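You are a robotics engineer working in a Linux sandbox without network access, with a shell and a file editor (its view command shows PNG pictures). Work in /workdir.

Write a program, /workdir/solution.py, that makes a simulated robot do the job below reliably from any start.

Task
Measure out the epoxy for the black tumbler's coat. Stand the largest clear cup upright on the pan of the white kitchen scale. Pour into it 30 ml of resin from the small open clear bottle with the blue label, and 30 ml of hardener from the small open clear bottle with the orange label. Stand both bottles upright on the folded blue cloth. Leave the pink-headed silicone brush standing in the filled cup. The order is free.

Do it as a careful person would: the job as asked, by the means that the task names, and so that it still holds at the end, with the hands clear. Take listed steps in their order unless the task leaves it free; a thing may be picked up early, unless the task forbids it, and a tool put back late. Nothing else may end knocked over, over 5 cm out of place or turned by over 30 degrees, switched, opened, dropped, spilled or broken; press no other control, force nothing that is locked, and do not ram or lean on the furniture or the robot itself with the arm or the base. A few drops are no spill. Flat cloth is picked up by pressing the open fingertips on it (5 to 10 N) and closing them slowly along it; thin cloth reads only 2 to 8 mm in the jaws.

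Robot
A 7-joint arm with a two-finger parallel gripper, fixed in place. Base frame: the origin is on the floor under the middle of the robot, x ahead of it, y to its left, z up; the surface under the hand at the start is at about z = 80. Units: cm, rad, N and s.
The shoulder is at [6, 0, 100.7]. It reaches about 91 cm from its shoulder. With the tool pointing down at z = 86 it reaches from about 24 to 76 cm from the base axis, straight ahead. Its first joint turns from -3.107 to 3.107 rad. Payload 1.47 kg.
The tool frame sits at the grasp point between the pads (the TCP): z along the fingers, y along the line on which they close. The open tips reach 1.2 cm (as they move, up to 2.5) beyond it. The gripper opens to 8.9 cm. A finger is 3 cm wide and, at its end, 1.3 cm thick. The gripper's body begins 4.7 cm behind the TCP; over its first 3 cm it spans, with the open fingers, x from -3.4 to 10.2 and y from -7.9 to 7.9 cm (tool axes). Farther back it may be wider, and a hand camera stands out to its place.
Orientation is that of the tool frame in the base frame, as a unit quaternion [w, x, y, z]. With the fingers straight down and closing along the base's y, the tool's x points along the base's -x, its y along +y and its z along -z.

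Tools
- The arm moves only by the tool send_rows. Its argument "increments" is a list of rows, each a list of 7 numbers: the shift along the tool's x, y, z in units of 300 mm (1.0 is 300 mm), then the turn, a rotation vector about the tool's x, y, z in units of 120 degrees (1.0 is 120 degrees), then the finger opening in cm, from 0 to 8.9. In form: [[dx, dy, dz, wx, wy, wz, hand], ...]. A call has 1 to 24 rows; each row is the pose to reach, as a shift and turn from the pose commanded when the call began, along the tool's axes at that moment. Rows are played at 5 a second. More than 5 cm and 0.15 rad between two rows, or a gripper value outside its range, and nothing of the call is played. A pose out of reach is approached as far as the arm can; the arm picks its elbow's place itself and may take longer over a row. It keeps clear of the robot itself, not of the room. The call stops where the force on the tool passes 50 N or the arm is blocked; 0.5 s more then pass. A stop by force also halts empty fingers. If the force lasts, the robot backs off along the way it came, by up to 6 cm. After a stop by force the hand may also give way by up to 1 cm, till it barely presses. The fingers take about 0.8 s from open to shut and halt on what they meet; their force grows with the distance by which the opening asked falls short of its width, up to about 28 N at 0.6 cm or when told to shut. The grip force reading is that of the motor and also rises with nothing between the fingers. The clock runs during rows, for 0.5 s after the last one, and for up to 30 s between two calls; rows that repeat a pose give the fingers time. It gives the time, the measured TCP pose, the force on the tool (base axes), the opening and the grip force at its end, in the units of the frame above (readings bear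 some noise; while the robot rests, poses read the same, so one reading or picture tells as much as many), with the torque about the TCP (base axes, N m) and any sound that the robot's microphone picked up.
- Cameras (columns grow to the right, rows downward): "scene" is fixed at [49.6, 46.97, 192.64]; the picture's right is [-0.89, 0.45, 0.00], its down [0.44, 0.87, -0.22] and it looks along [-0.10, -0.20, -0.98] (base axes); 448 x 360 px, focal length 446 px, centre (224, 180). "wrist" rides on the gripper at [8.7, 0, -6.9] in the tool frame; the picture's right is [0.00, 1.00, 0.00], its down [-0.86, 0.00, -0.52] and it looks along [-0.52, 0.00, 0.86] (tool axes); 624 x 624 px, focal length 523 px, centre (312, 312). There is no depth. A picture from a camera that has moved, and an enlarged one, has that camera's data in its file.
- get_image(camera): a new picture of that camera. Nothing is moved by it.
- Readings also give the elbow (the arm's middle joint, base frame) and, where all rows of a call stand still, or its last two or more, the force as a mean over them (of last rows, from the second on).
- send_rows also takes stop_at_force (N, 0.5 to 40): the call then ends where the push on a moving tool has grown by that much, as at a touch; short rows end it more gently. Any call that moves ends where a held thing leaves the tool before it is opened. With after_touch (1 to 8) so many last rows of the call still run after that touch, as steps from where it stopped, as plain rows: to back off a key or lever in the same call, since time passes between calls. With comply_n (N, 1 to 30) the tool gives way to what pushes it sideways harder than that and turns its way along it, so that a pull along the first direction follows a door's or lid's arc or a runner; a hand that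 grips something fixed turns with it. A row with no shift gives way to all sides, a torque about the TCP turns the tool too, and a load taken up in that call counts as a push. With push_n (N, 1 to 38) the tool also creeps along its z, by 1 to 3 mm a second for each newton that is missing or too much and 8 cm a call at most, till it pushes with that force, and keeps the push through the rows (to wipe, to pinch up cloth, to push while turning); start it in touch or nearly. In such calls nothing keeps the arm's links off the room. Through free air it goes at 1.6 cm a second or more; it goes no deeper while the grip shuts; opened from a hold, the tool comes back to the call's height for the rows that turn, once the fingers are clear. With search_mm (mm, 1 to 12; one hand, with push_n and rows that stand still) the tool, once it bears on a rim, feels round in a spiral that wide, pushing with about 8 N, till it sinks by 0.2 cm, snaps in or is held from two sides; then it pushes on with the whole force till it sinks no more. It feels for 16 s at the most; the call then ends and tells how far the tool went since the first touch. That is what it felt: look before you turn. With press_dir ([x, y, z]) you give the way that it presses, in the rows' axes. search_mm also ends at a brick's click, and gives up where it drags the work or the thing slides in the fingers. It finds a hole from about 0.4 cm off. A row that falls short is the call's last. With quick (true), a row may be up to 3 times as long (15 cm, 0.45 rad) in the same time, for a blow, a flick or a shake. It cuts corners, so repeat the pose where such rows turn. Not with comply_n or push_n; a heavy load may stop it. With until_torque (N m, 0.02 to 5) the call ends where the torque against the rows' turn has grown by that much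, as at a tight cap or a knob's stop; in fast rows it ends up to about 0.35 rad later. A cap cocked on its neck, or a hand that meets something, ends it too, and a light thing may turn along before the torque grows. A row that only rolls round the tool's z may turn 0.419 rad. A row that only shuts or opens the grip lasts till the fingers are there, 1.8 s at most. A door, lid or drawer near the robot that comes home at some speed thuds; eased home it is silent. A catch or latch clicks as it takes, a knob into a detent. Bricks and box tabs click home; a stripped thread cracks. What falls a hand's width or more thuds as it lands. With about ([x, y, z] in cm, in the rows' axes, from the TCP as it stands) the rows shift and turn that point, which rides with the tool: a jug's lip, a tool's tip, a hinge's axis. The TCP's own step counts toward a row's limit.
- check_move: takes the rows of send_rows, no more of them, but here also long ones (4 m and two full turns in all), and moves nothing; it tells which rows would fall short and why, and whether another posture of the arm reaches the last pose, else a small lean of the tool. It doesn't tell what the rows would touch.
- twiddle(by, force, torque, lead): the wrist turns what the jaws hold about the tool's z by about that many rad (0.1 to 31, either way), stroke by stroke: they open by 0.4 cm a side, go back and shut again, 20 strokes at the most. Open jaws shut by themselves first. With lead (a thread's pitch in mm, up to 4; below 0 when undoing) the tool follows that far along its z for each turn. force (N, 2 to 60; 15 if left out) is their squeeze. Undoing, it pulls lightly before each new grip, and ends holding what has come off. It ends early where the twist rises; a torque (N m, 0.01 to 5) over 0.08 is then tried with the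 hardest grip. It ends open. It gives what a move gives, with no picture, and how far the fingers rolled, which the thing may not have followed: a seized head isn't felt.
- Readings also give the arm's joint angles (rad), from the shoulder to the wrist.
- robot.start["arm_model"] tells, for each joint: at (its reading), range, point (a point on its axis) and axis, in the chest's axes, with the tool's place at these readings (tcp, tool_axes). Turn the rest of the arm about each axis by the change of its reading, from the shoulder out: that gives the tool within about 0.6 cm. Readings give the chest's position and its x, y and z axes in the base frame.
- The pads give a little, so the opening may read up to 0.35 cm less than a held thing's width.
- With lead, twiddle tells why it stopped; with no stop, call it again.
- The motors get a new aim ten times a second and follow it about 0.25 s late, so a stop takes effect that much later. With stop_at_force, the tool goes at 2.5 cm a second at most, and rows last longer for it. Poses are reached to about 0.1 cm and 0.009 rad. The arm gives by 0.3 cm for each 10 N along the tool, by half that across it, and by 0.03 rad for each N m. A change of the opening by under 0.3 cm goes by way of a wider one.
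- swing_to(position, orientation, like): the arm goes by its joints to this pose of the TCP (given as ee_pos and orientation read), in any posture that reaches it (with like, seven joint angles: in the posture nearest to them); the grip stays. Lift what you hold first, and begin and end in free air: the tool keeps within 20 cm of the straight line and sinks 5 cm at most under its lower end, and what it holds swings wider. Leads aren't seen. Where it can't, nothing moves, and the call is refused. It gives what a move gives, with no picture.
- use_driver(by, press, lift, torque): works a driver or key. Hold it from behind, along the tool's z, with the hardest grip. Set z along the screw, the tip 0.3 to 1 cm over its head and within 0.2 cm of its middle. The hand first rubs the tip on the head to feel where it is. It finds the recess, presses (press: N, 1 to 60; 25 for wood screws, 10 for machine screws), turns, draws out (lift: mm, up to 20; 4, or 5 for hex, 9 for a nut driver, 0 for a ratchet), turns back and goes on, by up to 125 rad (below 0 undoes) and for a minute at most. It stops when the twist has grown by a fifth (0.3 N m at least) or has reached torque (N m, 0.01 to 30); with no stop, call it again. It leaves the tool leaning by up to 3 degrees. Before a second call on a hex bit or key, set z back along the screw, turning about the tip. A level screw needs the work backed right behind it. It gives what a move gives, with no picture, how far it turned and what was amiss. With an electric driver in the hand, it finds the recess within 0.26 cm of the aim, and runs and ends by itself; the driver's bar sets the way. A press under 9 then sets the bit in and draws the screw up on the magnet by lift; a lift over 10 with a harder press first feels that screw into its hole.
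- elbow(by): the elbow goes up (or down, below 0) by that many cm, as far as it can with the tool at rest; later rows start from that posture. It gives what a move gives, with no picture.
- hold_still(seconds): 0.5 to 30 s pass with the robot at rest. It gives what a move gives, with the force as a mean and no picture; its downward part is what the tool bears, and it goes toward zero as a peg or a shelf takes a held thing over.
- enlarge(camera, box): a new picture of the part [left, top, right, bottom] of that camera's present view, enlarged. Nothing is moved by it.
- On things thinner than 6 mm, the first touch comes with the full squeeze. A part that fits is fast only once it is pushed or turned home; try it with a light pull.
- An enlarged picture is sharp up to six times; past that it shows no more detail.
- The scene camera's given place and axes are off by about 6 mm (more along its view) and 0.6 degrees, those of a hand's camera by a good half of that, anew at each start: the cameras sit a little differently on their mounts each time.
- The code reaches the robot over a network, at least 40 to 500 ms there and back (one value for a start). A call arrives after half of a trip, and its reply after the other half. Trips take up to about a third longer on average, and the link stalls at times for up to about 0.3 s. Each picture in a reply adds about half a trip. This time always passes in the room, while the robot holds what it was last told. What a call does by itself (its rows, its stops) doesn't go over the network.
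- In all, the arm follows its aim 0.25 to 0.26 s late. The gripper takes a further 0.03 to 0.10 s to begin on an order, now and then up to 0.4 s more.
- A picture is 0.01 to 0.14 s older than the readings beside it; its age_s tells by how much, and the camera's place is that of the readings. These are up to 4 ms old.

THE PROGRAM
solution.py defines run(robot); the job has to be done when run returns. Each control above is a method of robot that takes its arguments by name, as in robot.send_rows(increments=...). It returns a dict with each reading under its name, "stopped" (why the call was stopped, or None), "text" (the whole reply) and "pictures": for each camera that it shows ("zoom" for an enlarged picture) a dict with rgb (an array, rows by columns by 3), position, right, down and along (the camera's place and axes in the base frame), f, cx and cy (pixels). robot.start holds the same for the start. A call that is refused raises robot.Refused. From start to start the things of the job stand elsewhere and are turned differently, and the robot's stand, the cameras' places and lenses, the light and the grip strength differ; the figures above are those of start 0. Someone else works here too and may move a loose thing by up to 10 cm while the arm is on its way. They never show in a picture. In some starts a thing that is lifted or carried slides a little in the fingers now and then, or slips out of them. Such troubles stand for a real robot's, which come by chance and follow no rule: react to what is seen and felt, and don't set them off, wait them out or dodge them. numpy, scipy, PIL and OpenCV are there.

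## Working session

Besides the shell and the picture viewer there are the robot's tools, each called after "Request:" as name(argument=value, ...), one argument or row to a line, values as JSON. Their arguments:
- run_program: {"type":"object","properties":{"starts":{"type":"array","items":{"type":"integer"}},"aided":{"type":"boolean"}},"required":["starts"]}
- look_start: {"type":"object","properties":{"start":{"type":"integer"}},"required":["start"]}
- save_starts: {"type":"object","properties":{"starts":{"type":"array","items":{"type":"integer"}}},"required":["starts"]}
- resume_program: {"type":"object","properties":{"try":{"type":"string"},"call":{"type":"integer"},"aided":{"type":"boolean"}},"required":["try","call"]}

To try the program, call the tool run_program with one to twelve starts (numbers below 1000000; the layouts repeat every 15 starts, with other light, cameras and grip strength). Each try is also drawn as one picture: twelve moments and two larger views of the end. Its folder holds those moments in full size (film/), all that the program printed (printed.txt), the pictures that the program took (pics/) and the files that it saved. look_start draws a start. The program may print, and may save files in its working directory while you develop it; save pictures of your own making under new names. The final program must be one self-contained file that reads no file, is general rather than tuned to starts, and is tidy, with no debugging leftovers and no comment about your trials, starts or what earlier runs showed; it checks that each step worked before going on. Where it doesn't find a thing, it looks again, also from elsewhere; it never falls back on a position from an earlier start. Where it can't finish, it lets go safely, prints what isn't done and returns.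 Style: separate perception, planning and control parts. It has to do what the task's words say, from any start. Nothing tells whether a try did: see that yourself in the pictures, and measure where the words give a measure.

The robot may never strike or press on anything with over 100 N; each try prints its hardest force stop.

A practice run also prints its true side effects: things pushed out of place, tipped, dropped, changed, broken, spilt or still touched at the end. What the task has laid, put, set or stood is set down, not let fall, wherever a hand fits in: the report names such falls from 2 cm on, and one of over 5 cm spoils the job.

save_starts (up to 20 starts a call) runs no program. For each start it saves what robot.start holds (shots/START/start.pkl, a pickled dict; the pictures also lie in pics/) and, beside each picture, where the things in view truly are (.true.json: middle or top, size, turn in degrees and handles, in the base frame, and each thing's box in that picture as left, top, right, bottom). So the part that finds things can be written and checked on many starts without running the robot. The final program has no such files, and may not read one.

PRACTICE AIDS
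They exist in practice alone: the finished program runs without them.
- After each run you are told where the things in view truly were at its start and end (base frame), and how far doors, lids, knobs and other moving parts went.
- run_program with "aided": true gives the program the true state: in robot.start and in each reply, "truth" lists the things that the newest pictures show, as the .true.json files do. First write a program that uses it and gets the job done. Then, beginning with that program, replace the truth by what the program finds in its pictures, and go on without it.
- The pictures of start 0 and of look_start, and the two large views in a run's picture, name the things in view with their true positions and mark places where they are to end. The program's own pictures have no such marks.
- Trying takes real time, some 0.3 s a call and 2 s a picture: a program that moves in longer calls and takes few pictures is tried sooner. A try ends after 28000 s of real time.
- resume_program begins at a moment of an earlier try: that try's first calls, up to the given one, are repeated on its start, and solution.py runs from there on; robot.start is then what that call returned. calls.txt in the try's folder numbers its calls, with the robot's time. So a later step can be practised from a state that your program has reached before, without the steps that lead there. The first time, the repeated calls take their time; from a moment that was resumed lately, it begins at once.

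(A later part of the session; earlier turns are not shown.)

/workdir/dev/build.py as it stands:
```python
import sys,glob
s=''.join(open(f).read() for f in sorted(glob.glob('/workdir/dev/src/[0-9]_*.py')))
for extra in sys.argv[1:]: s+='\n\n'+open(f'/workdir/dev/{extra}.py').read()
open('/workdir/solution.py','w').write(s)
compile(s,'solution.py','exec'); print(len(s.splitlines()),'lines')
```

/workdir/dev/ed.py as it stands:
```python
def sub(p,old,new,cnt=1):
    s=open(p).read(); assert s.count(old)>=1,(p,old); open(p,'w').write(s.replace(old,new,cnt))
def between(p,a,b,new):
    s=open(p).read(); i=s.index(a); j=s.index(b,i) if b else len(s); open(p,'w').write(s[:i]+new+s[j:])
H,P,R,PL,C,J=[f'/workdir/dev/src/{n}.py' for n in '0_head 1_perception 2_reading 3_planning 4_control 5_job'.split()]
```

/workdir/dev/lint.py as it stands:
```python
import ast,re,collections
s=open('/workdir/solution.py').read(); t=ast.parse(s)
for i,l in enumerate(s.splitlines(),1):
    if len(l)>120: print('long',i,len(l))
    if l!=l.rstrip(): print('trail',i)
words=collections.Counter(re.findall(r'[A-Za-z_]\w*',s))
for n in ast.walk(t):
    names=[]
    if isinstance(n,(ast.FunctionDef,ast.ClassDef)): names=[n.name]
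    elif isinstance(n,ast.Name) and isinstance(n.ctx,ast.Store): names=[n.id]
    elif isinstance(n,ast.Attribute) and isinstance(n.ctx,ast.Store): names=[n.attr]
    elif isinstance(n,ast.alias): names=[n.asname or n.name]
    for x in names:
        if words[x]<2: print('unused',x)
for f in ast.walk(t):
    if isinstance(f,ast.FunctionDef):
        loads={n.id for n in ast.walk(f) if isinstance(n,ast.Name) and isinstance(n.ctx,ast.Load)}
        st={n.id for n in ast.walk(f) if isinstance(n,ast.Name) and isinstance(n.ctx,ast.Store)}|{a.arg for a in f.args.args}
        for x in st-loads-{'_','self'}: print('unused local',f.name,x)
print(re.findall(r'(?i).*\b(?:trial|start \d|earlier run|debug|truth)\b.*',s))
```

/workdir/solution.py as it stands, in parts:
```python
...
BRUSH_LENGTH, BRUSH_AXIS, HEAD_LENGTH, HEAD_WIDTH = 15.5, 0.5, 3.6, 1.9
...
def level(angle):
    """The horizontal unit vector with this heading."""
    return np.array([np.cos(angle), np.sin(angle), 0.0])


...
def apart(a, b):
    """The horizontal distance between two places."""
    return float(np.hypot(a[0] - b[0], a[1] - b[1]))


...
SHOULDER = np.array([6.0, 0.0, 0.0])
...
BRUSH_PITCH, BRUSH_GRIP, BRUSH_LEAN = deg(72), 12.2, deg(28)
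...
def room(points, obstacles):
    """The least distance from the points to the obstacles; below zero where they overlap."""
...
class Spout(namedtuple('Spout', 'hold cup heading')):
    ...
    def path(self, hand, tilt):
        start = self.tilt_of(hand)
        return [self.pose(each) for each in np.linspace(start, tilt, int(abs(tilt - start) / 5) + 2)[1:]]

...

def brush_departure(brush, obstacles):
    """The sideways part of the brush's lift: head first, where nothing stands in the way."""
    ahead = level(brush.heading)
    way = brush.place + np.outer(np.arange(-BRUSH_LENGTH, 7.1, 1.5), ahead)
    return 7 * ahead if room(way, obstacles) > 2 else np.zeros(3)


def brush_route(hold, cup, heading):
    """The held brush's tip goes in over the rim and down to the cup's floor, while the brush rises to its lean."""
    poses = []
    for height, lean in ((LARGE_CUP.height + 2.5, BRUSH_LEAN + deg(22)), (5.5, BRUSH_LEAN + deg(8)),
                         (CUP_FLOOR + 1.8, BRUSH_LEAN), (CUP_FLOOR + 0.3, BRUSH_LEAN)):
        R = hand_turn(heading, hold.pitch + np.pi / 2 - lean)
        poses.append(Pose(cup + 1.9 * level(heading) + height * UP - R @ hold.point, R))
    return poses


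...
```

Request:
run_program(
  starts=[200,201,202,203,204,205,206,207,208,209,210,212],
  aided=true,
)

```text
start 200: the program ran to its end; ended at 582 s after 323 calls; force stops 0; side effects: none; picture: runs/038_start200/film.png
truly, at the start (base frame, cm): large mixing cup middle [73.8, -5.3, 84.5], turned 6.0 degrees; kitchen scale pan top [43.0, 28.9, 81.8], turned -45.0 degrees; fast resin bottle middle [27.3, 39.3, 86.9], turned -116.0 degrees; folded cleaning cloth middle [14.0, 50.8, 81.0], turned 45.0 degrees; fast hardener bottle middle [55.2, 8.4, 86.9], turned 54.0 degrees; silicone brush middle [60.6, -4.4, 80.5], turned -45.0 degrees; big cup top [73.8, -5.3, 80.4], turned 6.0 degrees; kitchen scale tare button middle [39.5, 17.6, 81.9], slid to -0.0 (shut 0.0, open 0.2); kitchen scale middle [41.7, 27.6, 80.9], turned -45.0 degrees
truly, at the end (base frame, cm): large mixing cup middle [43.8, 28.7, 86.3], turned 38.0 degrees; kitchen scale pan top [43.0, 28.9, 81.8], turned -45.0 degrees; fast resin bottle middle [9.2, 50.7, 88.9], turned -98.0 degrees; folded cleaning cloth middle [14.0, 50.8, 81.0], turned 45.0 degrees; fast hardener bottle middle [14.0, 45.9, 88.9], turned 119.0 degrees; silicone brush middle [42.0, 29.9, 89.1], turned 66.0 degrees; big cup top [43.8, 28.7, 82.2], turned 38.0 degrees; kitchen scale middle [41.7, 27.6, 80.9], turned -45.0 degrees; kitchen scale tare button middle [39.5, 17.6, 81.9], slid to -0.0 (shut 0.0, open 0.2); mixing cup middle [38.5, 55.5, 83.3], turned -48.0 degrees; drive socket middle [59.9, 53.3, 89.6], turned to 0.0 degrees (shut 0.0, open 360.0); cup turner middle [64.7, 48.3, 86.9], turned -45.0 degrees; turner arm middle [71.0, 42.1, 89.6], turned 135.0 degrees; mixing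 cup middle [33.2, 62.2, 83.3], turned -63.0 degrees
truly, parts that move: kitchen scale tare button slides from 0 (shut) to 2 (open) mm: -0 at the start, -0 to -0 on the way, -0 at the end; drive socket turns from 0 (shut) to 360 (open) degrees: 0 at the start, 0 to 0 on the way, 0 at the end; turner switch turns from -12 (shut) to 12 (open) degrees: -12 at the start, -12 to -12 on the way, -12 at the end
Setback: stopped in row 10: the held thing left the tool; the commanded pose is now the measured one
Setback: stopped in row 8: the held thing left the tool; the commanded pose is now the measured one
Poured: 31 g of resin, 30 g of hardener
Done.

start 201: the program ran to its end; ended at 413 s after 266 calls; force stops 0; side effects: none; picture: runs/038_start201/film.png
truly, at the start (base frame, cm): large mixing cup middle [60.3, 16.1, 84.5], turned -69.0 degrees; kitchen scale pan top [43.0, 28.9, 81.8], turned -45.0 degrees; fast resin bottle middle [22.0, 35.5, 86.9], turned 171.0 degrees; folded cleaning cloth middle [11.2, 50.0, 81.0], turned -42.0 degrees; fast hardener bottle middle [72.1, 7.2, 86.9], turned -75.0 degrees; silicone brush middle [60.6, -4.4, 80.5], turned -45.0 degrees; big cup top [60.3, 16.1, 80.4], turned -69.0 degrees; kitchen scale tare button middle [39.5, 17.6, 81.9], slid to -0.0 (shut 0.0, open 0.2); kitchen scale middle [41.7, 27.6, 80.9], turned -45.0 degrees; turner switch middle [56.2, 56.8, 94.1], turned to -12.0 degrees (shut -12.0, open 12.0); mixing cup middle [38.5, 55.5, 83.3], turned -48.0 degrees; drive socket middle [59.9, 53.3, 89.6], turned to 0.0 degrees (shut 0.0, open 360.0)
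truly, at the end (base frame, cm): large mixing cup middle [42.8, 29.1, 86.3], turned -46.0 degrees; kitchen scale pan top [43.0, 28.9, 81.8], turned -45.0 degrees; fast resin bottle middle [11.0, 54.8, 88.9], turned -170.0 degrees; folded cleaning cloth middle [11.2, 50.0, 81.0], turned -42.0 degrees; fast hardener bottle middle [16.0, 50.3, 88.9], turned 7.0 degrees; silicone brush middle [41.1, 30.2, 89.0], turned -129.0 degrees; big cup top [42.8, 29.1, 82.2], turned -46.0 degrees; kitchen scale middle [41.7, 27.6, 80.9], turned -45.0 degrees; kitchen scale tare button middle [39.5, 17.6, 81.9], slid to -0.0 (shut 0.0, open 0.2); mixing cup middle [38.5, 55.5, 83.3], turned -48.0 degrees; turner switch middle [56.2, 56.8, 94.1], turned to -12.0 degrees (shut -12.0, open 12.0); drive socket middle [59.9, 53.3, 89.6], turned to 0.0 degrees (shut 0.0, open 360.0); cup turner middle [64.7, 48.3, 86.9], turned -45.0 degrees; turner arm middle [71.0, 42.1, 89.6], turned 135.0 degrees; mixing cup middle [33.2, 62.2, 83.3], turned -63.0 degrees
truly, parts that move: kitchen scale tare button slides from 0 (shut) to 2 (open) mm: -0 at the start, -0 to -0 on the way, -0 at the end; turner switch turns from -12 (shut) to 12 (open) degrees: -12 at the start, -12 to -12 on the way, -12 at the end; drive socket turns from 0 (shut) to 360 (open) degrees: 0 at the start, 0 to 0 on the way, 0 at the end
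Poured: 31 g of resin, 31 g of hardener
Done.

start 202: the program ran to its end; ended at 469 s after 250 calls; force stops 0; side effects: none; picture: runs/038_start202/film.png
truly, at the start (base frame, cm): large mixing cup middle [60.1, 21.8, 84.5], turned 99.0 degrees; kitchen scale pan top [43.0, 35.9, 81.8], turned -45.0 degrees; fast resin bottle middle [21.8, 42.8, 86.9], turned -21.0 degrees; folded cleaning cloth middle [16.3, 58.7, 81.0], turned -45.0 degrees; fast hardener bottle middle [70.7, 10.9, 86.9], turned -28.0 degrees; silicone brush middle [60.6, 2.7, 80.5], turned -45.0 degrees; big cup top [60.1, 21.8, 80.4], turned 99.0 degrees; kitchen scale tare button middle [39.5, 24.7, 81.9], slid to -0.0 (shut 0.0, open 0.2); kitchen scale middle [41.7, 34.6, 80.9], turned -45.0 degrees
truly, at the end (base frame, cm): large mixing cup middle [43.1, 36.0, 86.3], turned 120.0 degrees; kitchen scale pan top [43.0, 35.9, 81.8], turned -45.0 degrees; fast resin bottle middle [11.3, 58.7, 88.9], turned -6.0 degrees; folded cleaning cloth middle [16.3, 58.7, 81.0], turned -45.0 degrees; fast hardener bottle middle [16.2, 53.8, 88.9], turned 43.0 degrees; silicone brush middle [41.4, 36.9, 88.9], turned -123.0 degrees; big cup top [43.1, 36.0, 82.2], turned 120.0 degrees; kitchen scale tare button middle [39.5, 24.7, 81.9], slid to -0.0 (shut 0.0, open 0.2); kitchen scale middle [41.7, 34.6, 80.9], turned -45.0 degrees; mixing cup middle [38.5, 62.6, 83.3], turned -49.0 degrees; turner switch middle [56.3, 63.9, 94.1], turned to -12.0 degrees (shut -12.0, open 12.0); drive socket middle [59.9, 60.3, 89.6], turned to 0.0 degrees (shut 0.0, open 360.0); cup turner middle [64.8, 55.4, 86.9], turned -45.0 degrees; turner arm middle [71.1, 49.1, 89.6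], turned 135.0 degrees; mixing cup middle [33.2, 69.3, 83.3], turned -63.0 degrees
truly, parts that move: kitchen scale tare button slides from 0 (shut) to 2 (open) mm: -0 at the start, -0 to -0 on the way, -0 at the end; turner switch turns from -12 (shut) to 12 (open) degrees: -12 at the start, -12 to -12 on the way, -12 at the end; drive socket turns from 0 (shut) to 360 (open) degrees: 0 at the start, 0 to 0 on the way, 0 at the end
Poured: 31 g of resin, 30 g of hardener
Done.

start 203: the program ran to its end; ended at 449 s after 255 calls; force stops 0; side effects: none; picture: runs/038_start203/film.png
truly, at the start (base frame, cm): large mixing cup middle [75.8, 17.7, 84.5], turned 151.0 degrees; kitchen scale pan top [46.5, 39.5, 81.8], turned -45.0 degrees; fast resin bottle middle [40.6, 54.8, 86.9], turned 115.0 degrees; folded cleaning cloth middle [20.6, 59.3, 81.0], turned 115.0 degrees; fast hardener bottle middle [48.8, 20.0, 86.9], turned -36.0 degrees; silicone brush middle [64.1, 6.2, 80.5], turned -45.0 degrees; big cup top [75.8, 17.7, 80.4], turned 151.0 degrees
truly, at the end (base frame, cm): large mixing cup middle [47.3, 39.7, 86.3], turned 167.0 degrees; kitchen scale pan top [46.5, 39.5, 81.8], turned -45.0 degrees; fast resin bottle middle [16.3, 61.0, 88.9], turned 136.0 degrees; folded cleaning cloth middle [20.6, 59.3, 81.0], turned 115.0 degrees; fast hardener bottle middle [25.3, 57.3, 88.9], turned 24.0 degrees; silicone brush middle [45.7, 40.8, 88.9], turned -122.0 degrees; big cup top [47.3, 39.7, 82.2], turned 167.0 degrees; kitchen scale middle [45.2, 38.2, 80.9], turned -45.0 degrees; kitchen scale tare button middle [43.1, 28.2, 81.9], slid to -0.0 (shut 0.0, open 0.2); turner switch middle [59.8, 67.4,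 94.1], turned to -12.0 degrees (shut -12.0, open 12.0); mixing cup middle [42.0, 66.1, 83.3], turned -48.0 degrees; drive socket middle [63.4, 63.9, 89.6], turned to 0.0 degrees (shut 0.0, open 360.0); cup turner middle [68.3, 58.9, 86.9], turned -45.0 degrees; turner arm middle [74.6, 52.7, 89.6], turned 135.0 degrees; mixing cup middle [36.7, 72.8, 83.3], turned -63.0 degrees; black tumbler middle [82.4, 44.9, 89.5], turned 135.0 degrees
truly, parts that move: turner switch turns from -12 (shut) to 12 (open) degrees: -12 at the start, -12 to -12 on the way, -12 at the end; kitchen scale tare button slides from 0 (shut) to 2 (open) mm: -0 at the start, -0 to -0 on the way, -0 at the end; drive socket turns from 0 (shut) to 360 (open) degrees: 0 at the start, 0 to 0 on the way, 0 at the end
Poured: 31 g of resin, 31 g of hardener
Done.

start 204: the program ran to its end; ended at 468 s after 256 calls; force stops 0; side effects: none; picture: runs/038_start204/film.png
truly, at the start (base frame, cm): large mixing cup middle [72.0, 24.6, 84.5], turned 41.0 degrees; kitchen scale pan top [50.0, 35.9, 81.8], turned -45.0 degrees; fast resin bottle middle [37.6, 43.7, 86.9], turned -15.0 degrees; folded cleaning cloth middle [18.1, 56.4, 81.0], turned 48.0 degrees; fast hardener bottle middle [62.2, 27.5, 86.9], turned 57.0 degrees; silicone brush middle [67.7, 2.7, 80.5], turned -45.0 degrees; big cup top [72.0, 24.6, 80.4], turned 41.0 degrees
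truly, at the end (base frame, cm): large mixing cup middle [50.1, 35.9, 86.3], turned 41.0 degrees; kitchen scale pan top [50.0, 35.9, 81.8], turned -45.0 degrees; fast resin bottle middle [13.2, 56.2, 88.9], turned 14.0 degrees; folded cleaning cloth middle [18.1, 56.4, 81.0], turned 48.0 degrees; fast hardener bottle middle [18.3, 51.3, 88.9], turned 118.0 degrees; silicone brush middle [48.4, 37.2, 89.0], turned -124.0 degrees; big cup top [50.1, 35.9, 82.2], turned 41.0 degrees; kitchen scale middle [48.8, 34.7, 80.9], turned -45.0 degrees; kitchen scale tare button middle [46.6, 24.7, 81.9], slid to -0.0 (shut 0.0, open 0.2); mixing cup middle [45.6, 62.6, 83.3], turned -48.0 degrees; turner switch middle [63.3, 63.9, 94.1], turned to -12.0 degrees (shut -12.0, open 12.0); drive socket middle [66.9, 60.4, 89.6], turned to 0.0 degrees (shut 0.0, open 360.0); cup turner middle [71.8, 55.4, 86.9], turned -45.0 degrees; turner arm middle [78.1, 49.2, 89.6], turned 135.0 degrees; mixing cup middle [40.3, 69.3, 83.3], turned -63.0 degrees
truly, parts that move: kitchen scale tare button slides from 0 (shut) to 2 (open) mm: -0 at the start, -0 to -0 on the way, -0 at the end; turner switch turns from -12 (shut) to 12 (open) degrees: -12 at the start, -12 to -12 on the way, -12 at the end; drive socket turns from 0 (shut) to 360 (open) degrees: 0 at the start, 0 to 0 on the way, 0 at the end
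Poured: 31 g of resin, 30 g of hardener
Done.

start 205: the program ran to its end; ended at 558 s after 362 calls; force stops 0; side effects: none; picture: runs/038_start205/film.png
truly, at the start (base frame, cm): large mixing cup middle [64.3, 22.5, 84.5], turned 78.0 degrees; kitchen scale pan top [43.0, 35.9, 81.8], turned -45.0 degrees; fast resin bottle middle [34.0, 47.9, 86.9], turned -18.0 degrees; folded cleaning cloth middle [17.4, 56.2, 81.0], turned 145.0 degrees; fast hardener bottle middle [53.6, 11.5, 86.9], turned 131.0 degrees; silicone brush middle [60.6, 2.7, 80.5], turned -45.0 degrees; big cup top [64.3, 22.5, 80.4], turned 78.0 degrees; kitchen scale tare button middle [39.5, 24.7, 81.9], slid to -0.0 (shut 0.0, open 0.2); kitchen scale middle [41.7, 34.7, 80.9], turned -45.0 degrees
truly, at the end (base frame, cm): large mixing cup middle [42.9, 35.9, 86.3], turned 108.0 degrees; kitchen scale pan top [43.0, 35.9, 81.8], turned -45.0 degrees; fast resin bottle middle [12.6, 55.5, 88.9], turned 9.0 degrees; folded cleaning cloth middle [17.4, 56.2, 81.0], turned 145.0 degrees; fast hardener bottle middle [18.0, 51.5, 88.9], turned -151.0 degrees; silicone brush middle [40.9, 36.8, 89.0], turned -104.0 degrees; big cup top [42.9, 35.9, 82.2], turned 108.0 degrees; kitchen scale tare button middle [39.5, 24.7, 81.9], slid to -0.0 (shut 0.0, open 0.2); kitchen scale middle [41.7, 34.7, 80.9], turned -45.0 degrees; mixing cup middle [38.5, 62.6, 83.3], turned -48.0 degrees; turner switch middle [56.2, 63.9, 94.1], turned to -12.0 degrees (shut -12.0, open 12.0); drive socket middle [59.9, 60.4, 89.6], turned to 0.0 degrees (shut 0.0, open 360.0); cup turner middle [64.7, 55.4, 86.9], turned -45.0 degrees; turner arm middle [71.0, 49.2, 89.6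], turned 135.0 degrees; mixing cup middle [33.2, 69.3, 83.3], turned -63.0 degrees
truly, parts that move: kitchen scale tare button slides from 0 (shut) to 2 (open) mm: -0 at the start, -0 to -0 on the way, -0 at the end; turner switch turns from -12 (shut) to 12 (open) degrees: -12 at the start, -12 to -12 on the way, -12 at the end; drive socket turns from 0 (shut) to 360 (open) degrees: 0 at the start, 0 to 0 on the way, 0 at the end
Setback: stopped in row 10: the held thing left the tool; the commanded pose is now the measured one
Setback: stopped in row 8: the held thing left the tool; the commanded pose is now the measured one
Setback: stopped in row 2: the held thing left the tool; the commanded pose is now the measured one
Poured: 32 g of resin, 30 g of hardener
Done.

start 206: the program ran to its end; ended at 441 s after 254 calls; force stops 0; side effects: none; picture: runs/038_start206/film.png
truly, at the start (base frame, cm): large mixing cup middle [62.8, 33.5, 84.5], turned -160.0 degrees; kitchen scale pan top [46.5, 39.5, 81.8], turned -45.0 degrees; fast resin bottle middle [23.7, 43.8, 86.9], turned 38.0 degrees; folded cleaning cloth middle [20.9, 63.1, 81.0], turned -147.0 degrees; fast hardener bottle middle [58.4, 19.5, 86.9], turned -36.0 degrees; silicone brush middle [64.1, 6.2, 80.5], turned -45.0 degrees; big cup top [62.8, 33.5, 80.4], turned -160.0 degrees; kitchen scale tare button middle [43.1, 28.2, 81.9], slid to -0.0 (shut 0.0, open 0.2)
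truly, at the end (base frame, cm): large mixing cup middle [46.5, 39.9, 86.3], turned -144.0 degrees; kitchen scale pan top [46.5, 39.5, 81.8], turned -45.0 degrees; fast resin bottle middle [16.3, 64.1, 88.9], turned 51.0 degrees; folded cleaning cloth middle [20.9, 63.1, 81.0], turned -147.0 degrees; fast hardener bottle middle [25.6, 62.0, 88.9], turned 37.0 degrees; silicone brush middle [44.7, 40.7, 88.9], turned -123.0 degrees; big cup top [46.5, 39.9, 82.2], turned -144.0 degrees; kitchen scale middle [45.2, 38.2, 80.9], turned -45.0 degrees; kitchen scale tare button middle [43.1, 28.2, 81.9], slid to -0.0 (shut 0.0, open 0.2); mixing cup middle [42.0, 66.1, 83.3], turned -48.0 degrees; turner switch middle [59.8, 67.4, 94.1], turned to -12.0 degrees (shut -12.0, open 12.0); drive socket middle [63.4, 63.9, 89.6], turned to 0.0 degrees (shut 0.0, open 360.0); cup turner middle [68.3, 58.9, 86.9], turned -45.0 degrees; turner arm middle [74.6, 52.7, 89.6], turned 135.0 degrees; mixing cup middle [36.7, 72.8, 83.3], turned -63.0 degrees
truly, parts that move: kitchen scale tare button slides from 0 (shut) to 2 (open) mm: -0 at the start, -0 to -0 on the way, -0 at the end; turner switch turns from -12 (shut) to 12 (open) degrees: -12 at the start, -12 to -12 on the way, -12 at the end; drive socket turns from 0 (shut) to 360 (open) degrees: 0 at the start, 0 to 0 on the way, 0 at the end
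Poured: 31 g of resin, 30 g of hardener
Done.

start 207: the program ran to its end; ended at 500 s after 257 calls; force stops 0; side effects: none; picture: runs/038_start207/film.png
truly, at the start (base frame, cm): large mixing cup middle [47.9, 24.3, 84.5], turned 130.0 degrees; kitchen scale pan top [35.9, 35.9, 81.8], turned -45.0 degrees; fast resin bottle middle [18.7, 41.2, 86.9], turned -176.0 degrees; folded cleaning cloth middle [8.1, 57.1, 81.0], turned -61.0 degrees; fast hardener bottle middle [50.0, 9.8, 86.9], turned 143.0 degrees; silicone brush middle [53.5, 2.7, 80.5], turned -45.0 degrees; big cup top [47.9, 24.3, 80.4], turned 130.0 degrees
truly, at the end (base frame, cm): large mixing cup middle [35.8, 36.2, 86.3], turned 140.0 degrees; kitchen scale pan top [35.9, 35.9, 81.8], turned -45.0 degrees; fast resin bottle middle [3.4, 58.5, 88.9], turned -143.0 degrees; folded cleaning cloth middle [8.1, 57.1, 81.0], turned -61.0 degrees; fast hardener bottle middle [12.9, 55.6, 88.9], turned -151.0 degrees; silicone brush middle [34.0, 37.0, 89.0], turned -116.0 degrees; big cup top [35.8, 36.2, 82.2], turned 140.0 degrees; kitchen scale tare button middle [32.4, 24.7, 81.9], slid to -0.0 (shut 0.0, open 0.2); kitchen scale middle [34.6, 34.7, 80.9], turned -45.0 degrees; turner switch middle [49.2, 63.9, 94.1], turned to -12.0 degrees (shut -12.0, open 12.0); mixing cup middle [31.4, 62.6, 83.3], turned -48.0 degrees; drive socket middle [52.8, 60.4, 89.6], turned to 0.0 degrees (shut 0.0, open 360.0); cup turner middle [57.7, 55.4, 86.9], turned -45.0 degrees; turner arm middle [64.0, 49.2, 89.6], turned 135.0 degrees; mixing cup middle [26.1, 69.3, 83.3], turned -63.0 degrees
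truly, parts that move: turner switch turns from -12 (shut) to 12 (open) degrees: -12 at the start, -12 to -12 on the way, -12 at the end; drive socket turns from 0 (shut) to 360 (open) degrees: 0 at the start, 0 to 0 on the way, 0 at the end; kitchen scale tare button slides from 0 (shut) to 2 (open) mm: -0 at the start, -0 to -0 on the way, -0 at the end
Poured: 32 g of resin, 30 g of hardener
Done.

start 208: the program ran to its end; ended at 417 s after 260 calls; force stops 0; side effects: none; picture: runs/038_start208/film.png
truly, at the start (base frame, cm): large mixing cup middle [58.5, 23.4, 84.5], turned 149.0 degrees; kitchen scale pan top [43.0, 28.8, 81.8], turned -45.0 degrees; fast resin bottle middle [35.8, 46.1, 86.9], turned -7.0 degrees; folded cleaning cloth middle [15.6, 49.4, 81.0], turned -136.0 degrees; fast hardener bottle middle [50.4, 4.0, 86.9], turned -4.0 degrees; silicone brush middle [60.6, -4.4, 80.5], turned -45.0 degrees; big cup top [58.5, 23.4, 80.4], turned 149.0 degrees; kitchen scale middle [41.7, 27.6, 80.9], turned -45.0 degrees; kitchen scale tare button middle [39.5, 17.6, 81.9], slid to -0.0 (shut 0.0, open 0.2); mixing cup middle [38.5, 55.5, 83.3], turned -49.0 degrees; mixing cup middle [33.2, 62.2, 83.3], turned -63.0 degrees
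truly, at the end (base frame, cm): large mixing cup middle [43.0, 28.8, 86.3], turned 165.0 degrees; kitchen scale pan top [43.0, 28.9, 81.8], turned -45.0 degrees; fast resin bottle middle [10.8, 49.5, 88.9], turned -1.0 degrees; folded cleaning cloth middle [15.6, 49.4, 81.0], turned -136.0 degrees; fast hardener bottle middle [15.5, 44.5, 88.9], turned 68.0 degrees; silicone brush middle [41.4, 30.0, 88.9], turned -127.0 degrees; big cup top [43.0, 28.8, 82.2], turned 165.0 degrees; kitchen scale middle [41.7, 27.6, 80.9], turned -45.0 degrees; kitchen scale tare button middle [39.5, 17.6, 81.9], slid to -0.0 (shut 0.0, open 0.2); mixing cup middle [38.5, 55.5, 83.3], turned -49.0 degrees; turner switch middle [56.3, 56.8, 94.1], turned to -12.0 degrees (shut -12.0, open 12.0); drive socket middle [59.9, 53.3, 89.6], turned to 0.0 degrees (shut 0.0, open 360.0); cup turner middle [64.8, 48.3, 86.9], turned -45.0 degrees; turner arm middle [71.1, 42.1, 89.6], turned 135.0 degrees; mixing cup middle [33.2, 62.2, 83.3], turned -63.0 degrees
truly, parts that move: kitchen scale tare button slides from 0 (shut) to 2 (open) mm: -0 at the start, -0 to -0 on the way, -0 at the end; turner switch turns from -12 (shut) to 12 (open) degrees: -12 at the start, -12 to -12 on the way, -12 at the end; drive socket turns from 0 (shut) to 360 (open) degrees: 0 at the start, 0 to 0 on the way, 0 at the end
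Poured: 31 g of resin, 30 g of hardener
Done.

start 209: the program ran to its end; ended at 434 s after 257 calls; force stops 0; side effects: none; picture: runs/038_start209/film.png
truly, at the start (base frame, cm): large mixing cup middle [61.0, 25.3, 84.5], turned -171.0 degrees; kitchen scale pan top [39.4, 39.5, 81.8], turned -45.0 degrees; fast resin bottle middle [25.3, 46.8, 86.9], turned 177.0 degrees; folded cleaning cloth middle [11.4, 62.1, 81.0], turned -14.0 degrees; fast hardener bottle middle [49.9, 17.3, 86.9], turned -97.0 degrees; silicone brush middle [57.1, 6.2, 80.5], turned -45.0 degrees; big cup top [61.0, 25.3, 80.4], turned -171.0 degrees; kitchen scale tare button middle [36.0, 28.2, 81.9], slid to -0.0 (shut 0.0, open 0.2); kitchen scale middle [38.2, 38.2, 80.9], turned -45.0 degrees
truly, at the end (base frame, cm): large mixing cup middle [39.2, 39.7, 86.3], turned -125.0 degrees; kitchen scale pan top [39.4, 39.5, 81.8], turned -45.0 degrees; fast resin bottle middle [9.0, 66.1, 88.9], turned -163.0 degrees; folded cleaning cloth middle [11.4, 62.1, 81.0], turned -14.0 degrees; fast hardener bottle middle [13.8, 57.8, 88.9], turned -35.0 degrees; silicone brush middle [37.2, 40.4, 88.9], turned -112.0 degrees; big cup top [39.2, 39.7, 82.2], turned -125.0 degrees; kitchen scale tare button middle [36.0, 28.2, 81.9], slid to -0.0 (shut 0.0, open 0.2); kitchen scale middle [38.2, 38.2, 80.9], turned -45.0 degrees; mixing cup middle [35.0, 66.1, 83.3], turned -48.0 degrees; drive socket middle [56.3, 63.9, 89.6], turned to 0.0 degrees (shut 0.0, open 360.0); cup turner middle [61.2, 58.9, 86.9], turned -45.0 degrees; turner arm middle [67.5, 52.7, 89.6], turned 135.0 degrees
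truly, parts that move: kitchen scale tare button slides from 0 (shut) to 2 (open) mm: -0 at the start, -0 to -0 on the way, -0 at the end; drive socket turns from 0 (shut) to 360 (open) degrees: 0 at the start, 0 to 0 on the way, 0 at the end
Poured: 31 g of resin, 30 g of hardener
Done.

start 210: the program ran to its end; ended at 392 s after 251 calls; force stops 0; side effects: none; picture: runs/038_start210/film.png
truly, at the start (base frame, cm): large mixing cup middle [67.7, 19.2, 84.5], turned -126.0 degrees; kitchen scale pan top [50.0, 35.9, 81.8], turned -45.0 degrees; fast resin bottle middle [27.8, 40.7, 86.9], turned -146.0 degrees; folded cleaning cloth middle [21.0, 57.5, 81.0], turned -122.0 degrees; fast hardener bottle middle [64.3, 29.4, 86.9], turned -47.0 degrees; silicone brush middle [67.7, 2.7, 80.5], turned -45.0 degrees; big cup top [67.7, 19.2, 80.4], turned -126.0 degrees
truly, at the end (base frame, cm): large mixing cup middle [50.3, 35.9, 86.3], turned -105.0 degrees; kitchen scale pan top [50.0, 35.9, 81.8], turned -45.0 degrees; fast resin bottle middle [18.0, 59.5, 88.9], turned -129.0 degrees; folded cleaning cloth middle [21.0, 57.5, 81.0], turned -122.0 degrees; fast hardener bottle middle [22.1, 53.0, 88.9], turned -1.0 degrees; silicone brush middle [48.7, 37.0, 88.9], turned -130.0 degrees; big cup top [50.3, 35.9, 82.2], turned -105.0 degrees; kitchen scale middle [48.8, 34.7, 80.9], turned -45.0 degrees; kitchen scale tare button middle [46.6, 24.7, 81.9], slid to -0.0 (shut 0.0, open 0.2); mixing cup middle [45.6, 62.6, 83.3], turned -48.0 degrees; turner switch middle [63.3, 63.9, 94.1], turned to -12.0 degrees (shut -12.0, open 12.0); drive socket middle [66.9, 60.4, 89.6], turned to 0.0 degrees (shut 0.0, open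 360.0); cup turner middle [71.8, 55.4, 86.9], turned -45.0 degrees; turner arm middle [78.1, 49.2, 89.6], turned 135.0 degrees; mixing cup middle [40.3, 69.3, 83.3], turned -63.0 degrees
truly, parts that move: kitchen scale tare button slides from 0 (shut) to 2 (open) mm: -0 at the start, -0 to -0 on the way, -0 at the end; turner switch turns from -12 (shut) to 12 (open) degrees: -12 at the start, -12 to -12 on the way, -12 at the end; drive socket turns from 0 (shut) to 360 (open) degrees: 0 at the start, 0 to 0 on the way, 0 at the end
Poured: 31 g of resin, 31 g of hardener
Done.

start 212: the program ran to its end; ended at 425 s after 282 calls; force stops 0; side effects: none; picture: runs/038_start212/film.png
truly, at the start (base frame, cm): large mixing cup middle [59.6, 10.4, 84.5], turned -139.0 degrees; kitchen scale pan top [46.5, 32.4, 81.8], turned -45.0 degrees; fast resin bottle middle [36.5, 48.2, 86.9], turned 18.0 degrees; folded cleaning cloth middle [16.6, 55.1, 81.0], turned 65.0 degrees; fast hardener bottle middle [51.8, 16.2, 86.9], turned 154.0 degrees; silicone brush middle [64.1, -0.8, 80.5], turned -45.0 degrees; big cup top [59.6, 10.4, 80.4], turned -139.0 degrees; kitchen scale tare button middle [43.1, 21.2, 81.9], slid to -0.0 (shut 0.0, open 0.2)
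truly, at the end (base frame, cm): large mixing cup middle [46.6, 32.4, 86.3], turned -127.0 degrees; kitchen scale pan top [46.5, 32.4, 81.8], turned -45.0 degrees; fast resin bottle middle [13.5, 56.8, 88.9], turned 42.0 degrees; folded cleaning cloth middle [16.6, 55.1, 81.0], turned 65.0 degrees; fast hardener bottle middle [18.4, 50.4, 88.9], turned -149.0 degrees; silicone brush middle [44.8, 33.5, 89.0], turned -131.0 degrees; big cup top [46.6, 32.4, 82.2], turned -127.0 degrees; kitchen scale middle [45.2, 31.1, 80.9], turned -45.0 degrees; kitchen scale tare button middle [43.1, 21.2, 81.9], slid to -0.0 (shut 0.0, open 0.2); mixing cup middle [42.0, 59.1, 83.3], turned -48.0 degrees; cup turner middle [68.3, 51.9, 86.9], turned -45.0 degrees; mixing cup middle [36.7, 65.8, 83.3], turned -63.0 degrees
truly, parts that move: kitchen scale tare button slides from 0 (shut) to 2 (open) mm: -0 at the start, -0 to -0 on the way, -0 at the end; turner switch turns from -12 (shut) to 12 (open) degrees: -12 at the start, -12 to -12 on the way, -12 at the end; drive socket turns from 0 (shut) to 360 (open) degrees: 0 at the start, 0 to 0 on the way, 0 at the end
Setback: the cup has been moved
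Poured: 31 g of resin, 31 g of hardener
Done.
```

```bash
cd /workdir; for s in 200 205; do f=runs/038_start$s/log.txt; echo "== $f"; grep -B7 -A0 "left the tool" $f | cut -c1-200 | sed -e 's/ q=\[[^]]*\]*//' -e 's/: the held.*//'; done; grep -c SHORT runs/038_*/log.txt | tr '\n' ' '; grep -h SHORT runs/038_*/log.txt | cut -c1-330 | head; for r in runs/038_*; do grep -o "ELB [0-9.]*" $r/log.txt | awk 'BEGIN{m=999}$2>0&&$2<m{m=$2}END{printf "%s ",m}'; grep -o "q=\[[^]]*" $r/log.txt | sed 's/q=\[//' | awk 'BEGIN{a=0;b=0}{if($1>a)a=$1; x=$7<0?-$7:$7; if(x>b)b=x}END{print "q1max",a,"q7max",b}'; done
```

```text
== runs/038_start200/log.txt
  #236 image wrist
> brush_hold
< brush_hold Hold(point=array([10.33,  0.  ,  5.85]), pitch=1.2566370614359172)
> lift
    TRUE silicone brush [60.7 -4.4 80.6] -> [60.6 -4.4 82.5] -44.0 90
  #237 send_ n=2 t=431.1 p=[57.92, -7.21, 84.79] o=1.09 F=[-0.9, 0.2, -1.3]   ELB 127.58
    TRUE silicone brush [60.6 -4.4 82.5] -> [66.3  3.4 80.6] 147.0 90
  #238 send_ n=10 t=434.4 p=[62.84, -2.25, 105.08] o=0.0 F=[0.1, -0.6, 0.7] stopped in row 10
--
  #265 image wrist
> brush_hold
< brush_hold Hold(point=array([10.07,  0.  ,  5.79]), pitch=1.2566370614359172)
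> lift
    TRUE silicone brush [66.5  3.4 80.6] -> [66.4  3.4 82.5] 148.0 89
  #266 send_ n=2 t=483.3 p=[64.48, 0.23, 84.79] o=1.08 F=[0.0, -0.3, -0.8]   ELB 125.1
    TRUE silicone brush [66.5  3.2 82.5] -> [67.4  5.4 80.6] 144.0 90
  #268 send_ n=10 t=486.0 p=[68.46, 6.16, 96.22] o=0.0 F=[0.2, 0.0, 3.0] stopped in row 8
== runs/038_start205/log.txt
  #243 image wrist
> brush_hold
< brush_hold Hold(point=array([10.29,  0.  ,  5.73]), pitch=1.2566370614359172)
> lift
    TRUE silicone brush [60.7  2.7 80.6] -> [60.7  2.6 82.5] -44.0 90
  #244 send_ n=2 t=383.8 p=[57.96, -0.24, 84.8] o=1.07 F=[0.5, 0.0, -0.5]   ELB 127.8
    TRUE silicone brush [60.7  2.6 82.5] -> [65.3  8.6 80.6] -48.0 90
  #245 send_ n=10 t=386.5 p=[62.95, 4.88, 103.16] o=0.01 F=[-0.7, 0.6, 1.4] stopped in row 10
--
  #273 image wrist
> brush_hold
< brush_hold Hold(point=array([10.08,  0.  ,  5.83]), pitch=1.2566370614359172)
> lift
    TRUE silicone brush [65.3  8.5 80.6] -> [65.2  8.5 82.6] -47.0 89
  #274 send_ n=2 t=429.2 p=[62.48, 5.93, 84.89] o=1.1 F=[0.0, 0.1, -0.1]   ELB 126.67
    TRUE silicone brush [65.3  8.5 82.6] -> [68.5 11.3 80.6] -48.0 90
  #276 send_ n=10 t=431.5 p=[67.7, 10.69, 97.38] o=0.01 F=[0.3, -0.3, 2.0] stopped in row 8
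--
> take brush
  #301 send_ n=2 t=467.0 p=[65.88, 8.57, 82.87] o=1.12 F=[-0.4, 0.2, 1.5]   ELB 124.54
  #302 image wrist
> brush_hold
< brush_hold Hold(point=array([10.18,  0.  ,  5.8 ]), pitch=1.2566370614359172)
> lift
  #303 send_ n=2 t=468.3 p=[65.88, 8.58, 84.85] o=0.98 F=[0.1, -0.1, 0.4]   ELB 124.97
  #305 send_ n=10 t=469.4 p=[66.36, 9.22, 85.61] o=0.0 F=[-0.1, 0.4, 0.9] stopped in row 2
runs/038_start200/log.txt:21 runs/038_start201/log.txt:21 runs/038_start202/log.txt:16 runs/038_start203/log.txt:18 runs/038_start204/log.txt:23 runs/038_start205/log.txt:28 runs/038_start206/log.txt:13 runs/038_start207/log.txt:14 runs/038_start208/log.txt:20 runs/038_start209/log.txt:16 runs/038_start210/log.txt:14 runs/038_start212/log.txt:20   #14 elbow n=0 t=37.5 p=[35.43, 28.55, 103.99] o=8.85 F=[0.3, -0.7, 0.9] q=[ 0.24 -0.33  0.72  2.17 -0.35  1.23  1.67]   SHORT row 1 ELB 129.67
  #17 elbow n=0 t=43.2 p=[26.06, 35.75, 121.98] o=8.85 F=[0.4, -0.1, 1.3] q=[ 0.92 -0.47  0.26  1.91 -0.29  1.32  0.86]   SHORT row 1 ELB 129.24
  #23 elbow n=0 t=52.4 p=[47.04, -1.16, 121.96] o=8.85 F=[0.9, -0.5, -0.7] q=[-0.08 -0.46 -0.13  1.92  0.36  1.33 -0.9 ]   SHORT row 1 ELB 129.46
  #26 elbow n=0 t=58.4 p=[44.81, 13.32, 103.99] o=8.85 F=[-0.5, -0.1, -0.2] q=[ 0.79 -0.32 -0.66  2.17  0.37  1.23 -1.68]   SHORT row 1 ELB 129.68
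  #29 elbow n=0 t=63.8 p=[13.28, 44.84, 111.99] o=8.85 F=[-0.5, 0.3, 1.1] q=[ 1.18 -0.49  0.19  2.27  0.15  0.82 -0.12]   SHORT row 1 ELB 129.06
  #65 elbow n=0 t=125.7 p=[13.16, 44.8, 112.02] o=8.9 F=[0.3, 0.1, -0.5] q=[ 1.19 -0.49  0.18  2.27  0.14  0.82 -0.11]   SHORT row 1 ELB 129.15
  #75 elbow n=0 t=145.6 p=[19.74, 37.86, 104.99] o=7.56 F=[-0.1, 0.4, 0.3] q=[ 1.2  -0.45  0.45  2.49 -0.98  1.1   1.91]   SHORT row 1 ELB 129.16
  #95 elbow n=0 t=174.5 p=[35.71, 27.24, 94.14] o=5.14 F=[0.2, -0.6, -1.4] q=[ 1.35 -0.15 -0.61  2.23 -0.03  1.12  0.59]   SHORT row 1 ELB 130.39
  #129 elbow n=0 t=240.2 p=[9.07, 50.69, 104.89] o=5.01 F=[0.2, 0.7, -1.4] q=[ 1.24 -0.18  0.56  2.27 -1.18  0.93  1.89]   SHORT row 1 ELB 130.08
  #138 elbow n=0 t=259.5 p=[8.67, 44.66, 105.98] o=7.64 F=[-0.1, 0.2, 1.1] q=[ 1.18 -0.51  0.3   2.44  0.27  0.66 -0.19]   SHORT row 1 ELB 128.79
122.16 q1max 1.51 q7max 2.48
122.0 q1max 1.94 q7max 2.51
117.9 q1max 1.78 q7max 2.47
119.21 q1max 1.45 q7max 2.45
117.79 q1max 1.44 q7max 2.38
112.4 q1max 1.78 q7max 2.45
118.44 q1max 1.44 q7max 2.46
108.36 q1max 2.13 q7max 2.48
110.45 q1max 2.06 q7max 2.48
110.55 q1max 2.07 q7max 2.46
118.16 q1max 1.42 q7max 2.46
122.28 q1max 1.5 q7max 2.45
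```

```bash
cd /workdir; for s in 200 205; do mkdir -p dev/data/038_$s; cp -r runs/038_start$s/* dev/data/038_$s/; done; awk '/> move_brush/{f=1} f' runs/038_start205/log.txt | grep -v -E "^[<>] (drift|weigh|choose|make_safe)|image|swing|elbow" | cut -c1-150 | sed -e 's/ q=\[[^]]*\]*//' | grep -B6 -A8 -E "> take brush" | head -120; grep -h "SHORT" runs/038_*/log.txt | grep -v elbow | cut -c1-300
```

```text
    saw brush [65.99  8.07 80.  ] s=0.29 err=0.14 (of ('brush',)) 0.2s
  #237 send_ n=2 t=376.4 p=[59.15, 1.44, 86.34] o=3.35 F=[-0.5, -0.2, 0.0]   ELB 127.43
  #238 send_ n=1 t=377.3 p=[59.52, 1.29, 86.45] o=3.35 F=[0.7, -0.9, 0.1]   ELB 127.66
    saw brush [65.99  8.1  80.  ] s=0.27 err=0.13 (of ('brush',)) 0.2s
  #240 send_ n=3 t=379.0 p=[57.93, -0.22, 84.0] o=3.35 F=[0.6, 0.6, -0.7]   ELB 127.34
  #241 send_ n=11 t=381.0 p=[57.91, -0.19, 82.78] o=3.35 F=[-0.4, -0.9, -0.3] stopped in row 7: the forc
> take brush
  #242 send_ n=2 t=382.5 p=[57.92, -0.17, 82.82] o=1.07 F=[-0.4, 0.8, 1.4]   ELB 126.95
> brush_hold
< brush_hold Hold(point=array([10.29,  0.  ,  5.73]), pitch=1.2566370614359172)
> lift
    TRUE silicone brush [60.7  2.7 80.6] -> [60.7  2.6 82.5] -44.0 90
  #244 send_ n=2 t=383.8 p=[57.96, -0.24, 84.8] o=1.07 F=[0.5, 0.0, -0.5]   ELB 127.8
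    TRUE silicone brush [60.7  2.6 82.5] -> [65.3  8.6 80.6] -48.0 90
  #245 send_ n=10 t=386.5 p=[62.95, 4.88, 103.16] o=0.01 F=[-0.7, 0.6, 1.4] stopped in row 10: the held 
--
  #266 send_ n=1 t=420.9 p=[64.98, 8.26, 88.77] o=3.41 F=[-0.1, 0.5, -0.1]   ELB 126.55
    saw brush [70.92 13.7  80.  ] s=0.30 err=0.16 (of ('brush',)) 0.2s
  #268 send_ n=2 t=422.4 p=[63.99, 7.31, 86.44] o=3.41 F=[1.1, 0.8, -0.5]   ELB 126.42
    saw brush [70.93 13.67 80.  ] s=0.29 err=0.17 (of ('brush',)) 0.2s
  #270 send_ n=3 t=424.1 p=[62.45, 5.98, 84.05] o=3.41 F=[0.3, -0.4, -0.8]   ELB 126.43
  #271 send_ n=12 t=426.4 p=[62.52, 5.96, 82.83] o=3.41 F=[-0.9, 0.2, 0.9] stopped in row 8: the force o
> take brush
  #272 send_ n=2 t=427.9 p=[62.51, 5.98, 82.88] o=1.1 F=[-0.5, 0.6, 1.6]   ELB 125.78
> brush_hold
< brush_hold Hold(point=array([10.08,  0.  ,  5.83]), pitch=1.2566370614359172)
> lift
    TRUE silicone brush [65.3  8.5 80.6] -> [65.2  8.5 82.6] -47.0 89
  #274 send_ n=2 t=429.2 p=[62.48, 5.93, 84.89] o=1.1 F=[0.0, 0.1, -0.1]   ELB 126.67
    TRUE silicone brush [65.3  8.5 82.6] -> [68.5 11.3 80.6] -48.0 90
  #276 send_ n=10 t=431.5 p=[67.7, 10.69, 97.38] o=0.01 F=[0.3, -0.3, 2.0] stopped in row 8: the held th
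--
  #295 send_ n=5 t=460.1 p=[68.28, 11.02, 88.87] o=3.42 F=[0.6, -0.4, -0.4]   ELB 124.72
    saw brush [74.18 16.48 80.  ] s=0.30 err=0.08 (of ('brush',)) 0.2s
  #297 send_ n=2 t=461.6 p=[67.26, 10.14, 86.33] o=3.42 F=[-0.5, 0.3, 0.1]   ELB 124.67
    saw brush [74.22 16.46 80.  ] s=0.29 err=0.05 (of ('brush',)) 0.2s
  #299 send_ n=3 t=463.3 p=[65.9, 8.58, 84.0] o=3.42 F=[0.1, 0.1, 0.2]   ELB 124.87
  #300 send_ n=11 t=465.5 p=[65.87, 8.58, 82.82] o=3.42 F=[0.1, -0.7, 0.6] stopped in row 8: the force o
> take brush
  #301 send_ n=2 t=467.0 p=[65.88, 8.57, 82.87] o=1.12 F=[-0.4, 0.2, 1.5]   ELB 124.54
> brush_hold
< brush_hold Hold(point=array([10.18,  0.  ,  5.8 ]), pitch=1.2566370614359172)
> lift
  #303 send_ n=2 t=468.3 p=[65.88, 8.58, 84.85] o=0.98 F=[0.1, -0.1, 0.4]   ELB 124.97
  #305 send_ n=10 t=469.4 p=[66.36, 9.22, 85.61] o=0.0 F=[-0.1, 0.4, 0.9] stopped in row 2: the held thi
  #306 hold_ n=0 t=470.5 p=[66.26, 8.95, 85.35] o=0.0 F=[-0.2, -0.1, -0.6]   ELB 124.89
  #307 send_ n=2 t=472.0 p=[66.26, 8.95, 85.34] o=3.41 F=[-0.6, 0.3, 1.2]   ELB 124.89
--
    saw brush [74.19 16.25 80.  ] s=0.30 err=0.08 (of ('brush',)) 0.2s
  #326 send_ n=2 t=502.1 p=[67.38, 9.8, 86.39] o=3.34 F=[-0.4, 0.2, -0.5]   ELB 124.7
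    saw brush [74.17 16.22 80.  ] s=0.29 err=0.11 (of ('brush',)) 0.2s
  #328 send_ n=3 t=503.8 p=[65.57, 8.32, 84.0] o=3.34 F=[-0.3, -0.3, 0.0]   ELB 124.77
  #329 send_ n=1 t=504.6 p=[65.75, 8.37, 83.99] o=3.34 F=[-0.1, -0.2, -0.6]   ELB 124.8
  #330 send_ n=11 t=506.7 p=[65.78, 8.35, 82.82] o=3.34 F=[0.7, 0.3, 0.7] stopped in row 7: the force on
> take brush
  #331 send_ n=2 t=508.1 p=[65.79, 8.33, 82.85] o=1.1 F=[0.1, -0.1, -0.1]   ELB 124.59
> brush_hold
< brush_hold Hold(point=array([10.19,  0.  ,  5.85]), pitch=1.2566370614359172)
> lift
    TRUE silicone brush [68.6 11.  80.6] -> [68.6 11.  82.5] -46.0 90
  #333 send_ n=2 t=509.5 p=[65.78, 8.33, 84.78] o=1.1 F=[0.1, -0.7, 0.1]   ELB 125.05
    TRUE silicone brush [68.6 11.  82.5] -> [ 73.7  15.7 102.8] -46.0 90
  #335 send_ n=10 t=512.4 p=[70.83, 13.0, 105.11] o=1.1 F=[0.7, -0.2, -0.4]   ELB 124.93
```

```bash
cd /workdir; cat > /tmp/e.py <<'E'
import sys; sys.path.insert(0,'/workdir/dev')
from ed import *
between(PL,'def brush_departure','def brush_route','''def brush_departure(brush, obstacles):
    """The sideways part of the brush's lift: head first, where that leads farther over the table and is free."""
    ahead = level(brush.heading)
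    way = brush.place + np.outer(np.arange(-BRUSH_LENGTH, 7.1, 1.5), ahead)
    before, after = (apart(brush.place + (shift - BRUSH_GRIP) * ahead, SHOULDER) for shift in (0, 7))
    return 7 * ahead if before < after < 66 and room(way, obstacles) > 2 else np.zeros(3)


''')
sub(J,'tries=6','tries=8')
E
python3 /tmp/e.py && python3 dev/build.py && python3 dev/lint.py; cp solution.py dev/final_a.py; grep -n -i -E "start [0-9]|trial|debug|TODO|open\(|truth|earlier|runs? " solution.py
```

```text
1509 lines
[]
260:    """For each place, how well the edges run along the rim, foot and both sides of a cup lying there."""
345:        trials = []
350:            trials.append((float(np.clip(ridge, -0.3, 0.3).mean()), heading))
351:        score, heading = max(trials)
477:    """The pitch of a held bottle whose axis runs through the TCP and this middle of its neck ring."""
```

```bash
cd /workdir; sed -i 's/\btrials\b/ridges/g' dev/src/1_perception.py; python3 dev/build.py && python3 dev/lint.py; cp solution.py dev/final_a.py; sed -n 340,355p solution.py; md5sum solution.py
```

```text
1509 lines
[]
    found = []
    for points, area in blobs(view.sample(view.colours['pink'], grid, 0) > 0.3, grid, resolution):
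        middle, length, width, axis = bounding_box(points)
        if abs(length - HEAD_LENGTH) > 0.8 or not 0.9 < width < HEAD_WIDTH + 0.6 or area < 0.7 * length * width:
            continue
        ridges = []
        for heading in np.add.outer([axis, axis + np.pi], deg(np.arange(-9, 9.1, 0.5))).ravel():
            strip = flat_grid(at_height(middle, floor + BRUSH_AXIS) - 7.5 * level(heading), (1, 5), 10, heading)
            across = np.nan_to_num(view.sample(view.grey, strip))
            ridge = across[:, 8:13].mean(1) - (across[:, 3:6].min(1) + across[:, 15:18].min(1)) / 2
            ridges.append((float(np.clip(ridge, -0.3, 0.3).mean()), heading))
        score, heading = max(ridges)
        if score > 0.06:
            found.append(Sighting(at_height(middle + level(heading) * HEAD_LENGTH / 2, floor), heading, score))
    return found

ab644a080dee0064dfa3461bb6f8d81f  solution.py
```

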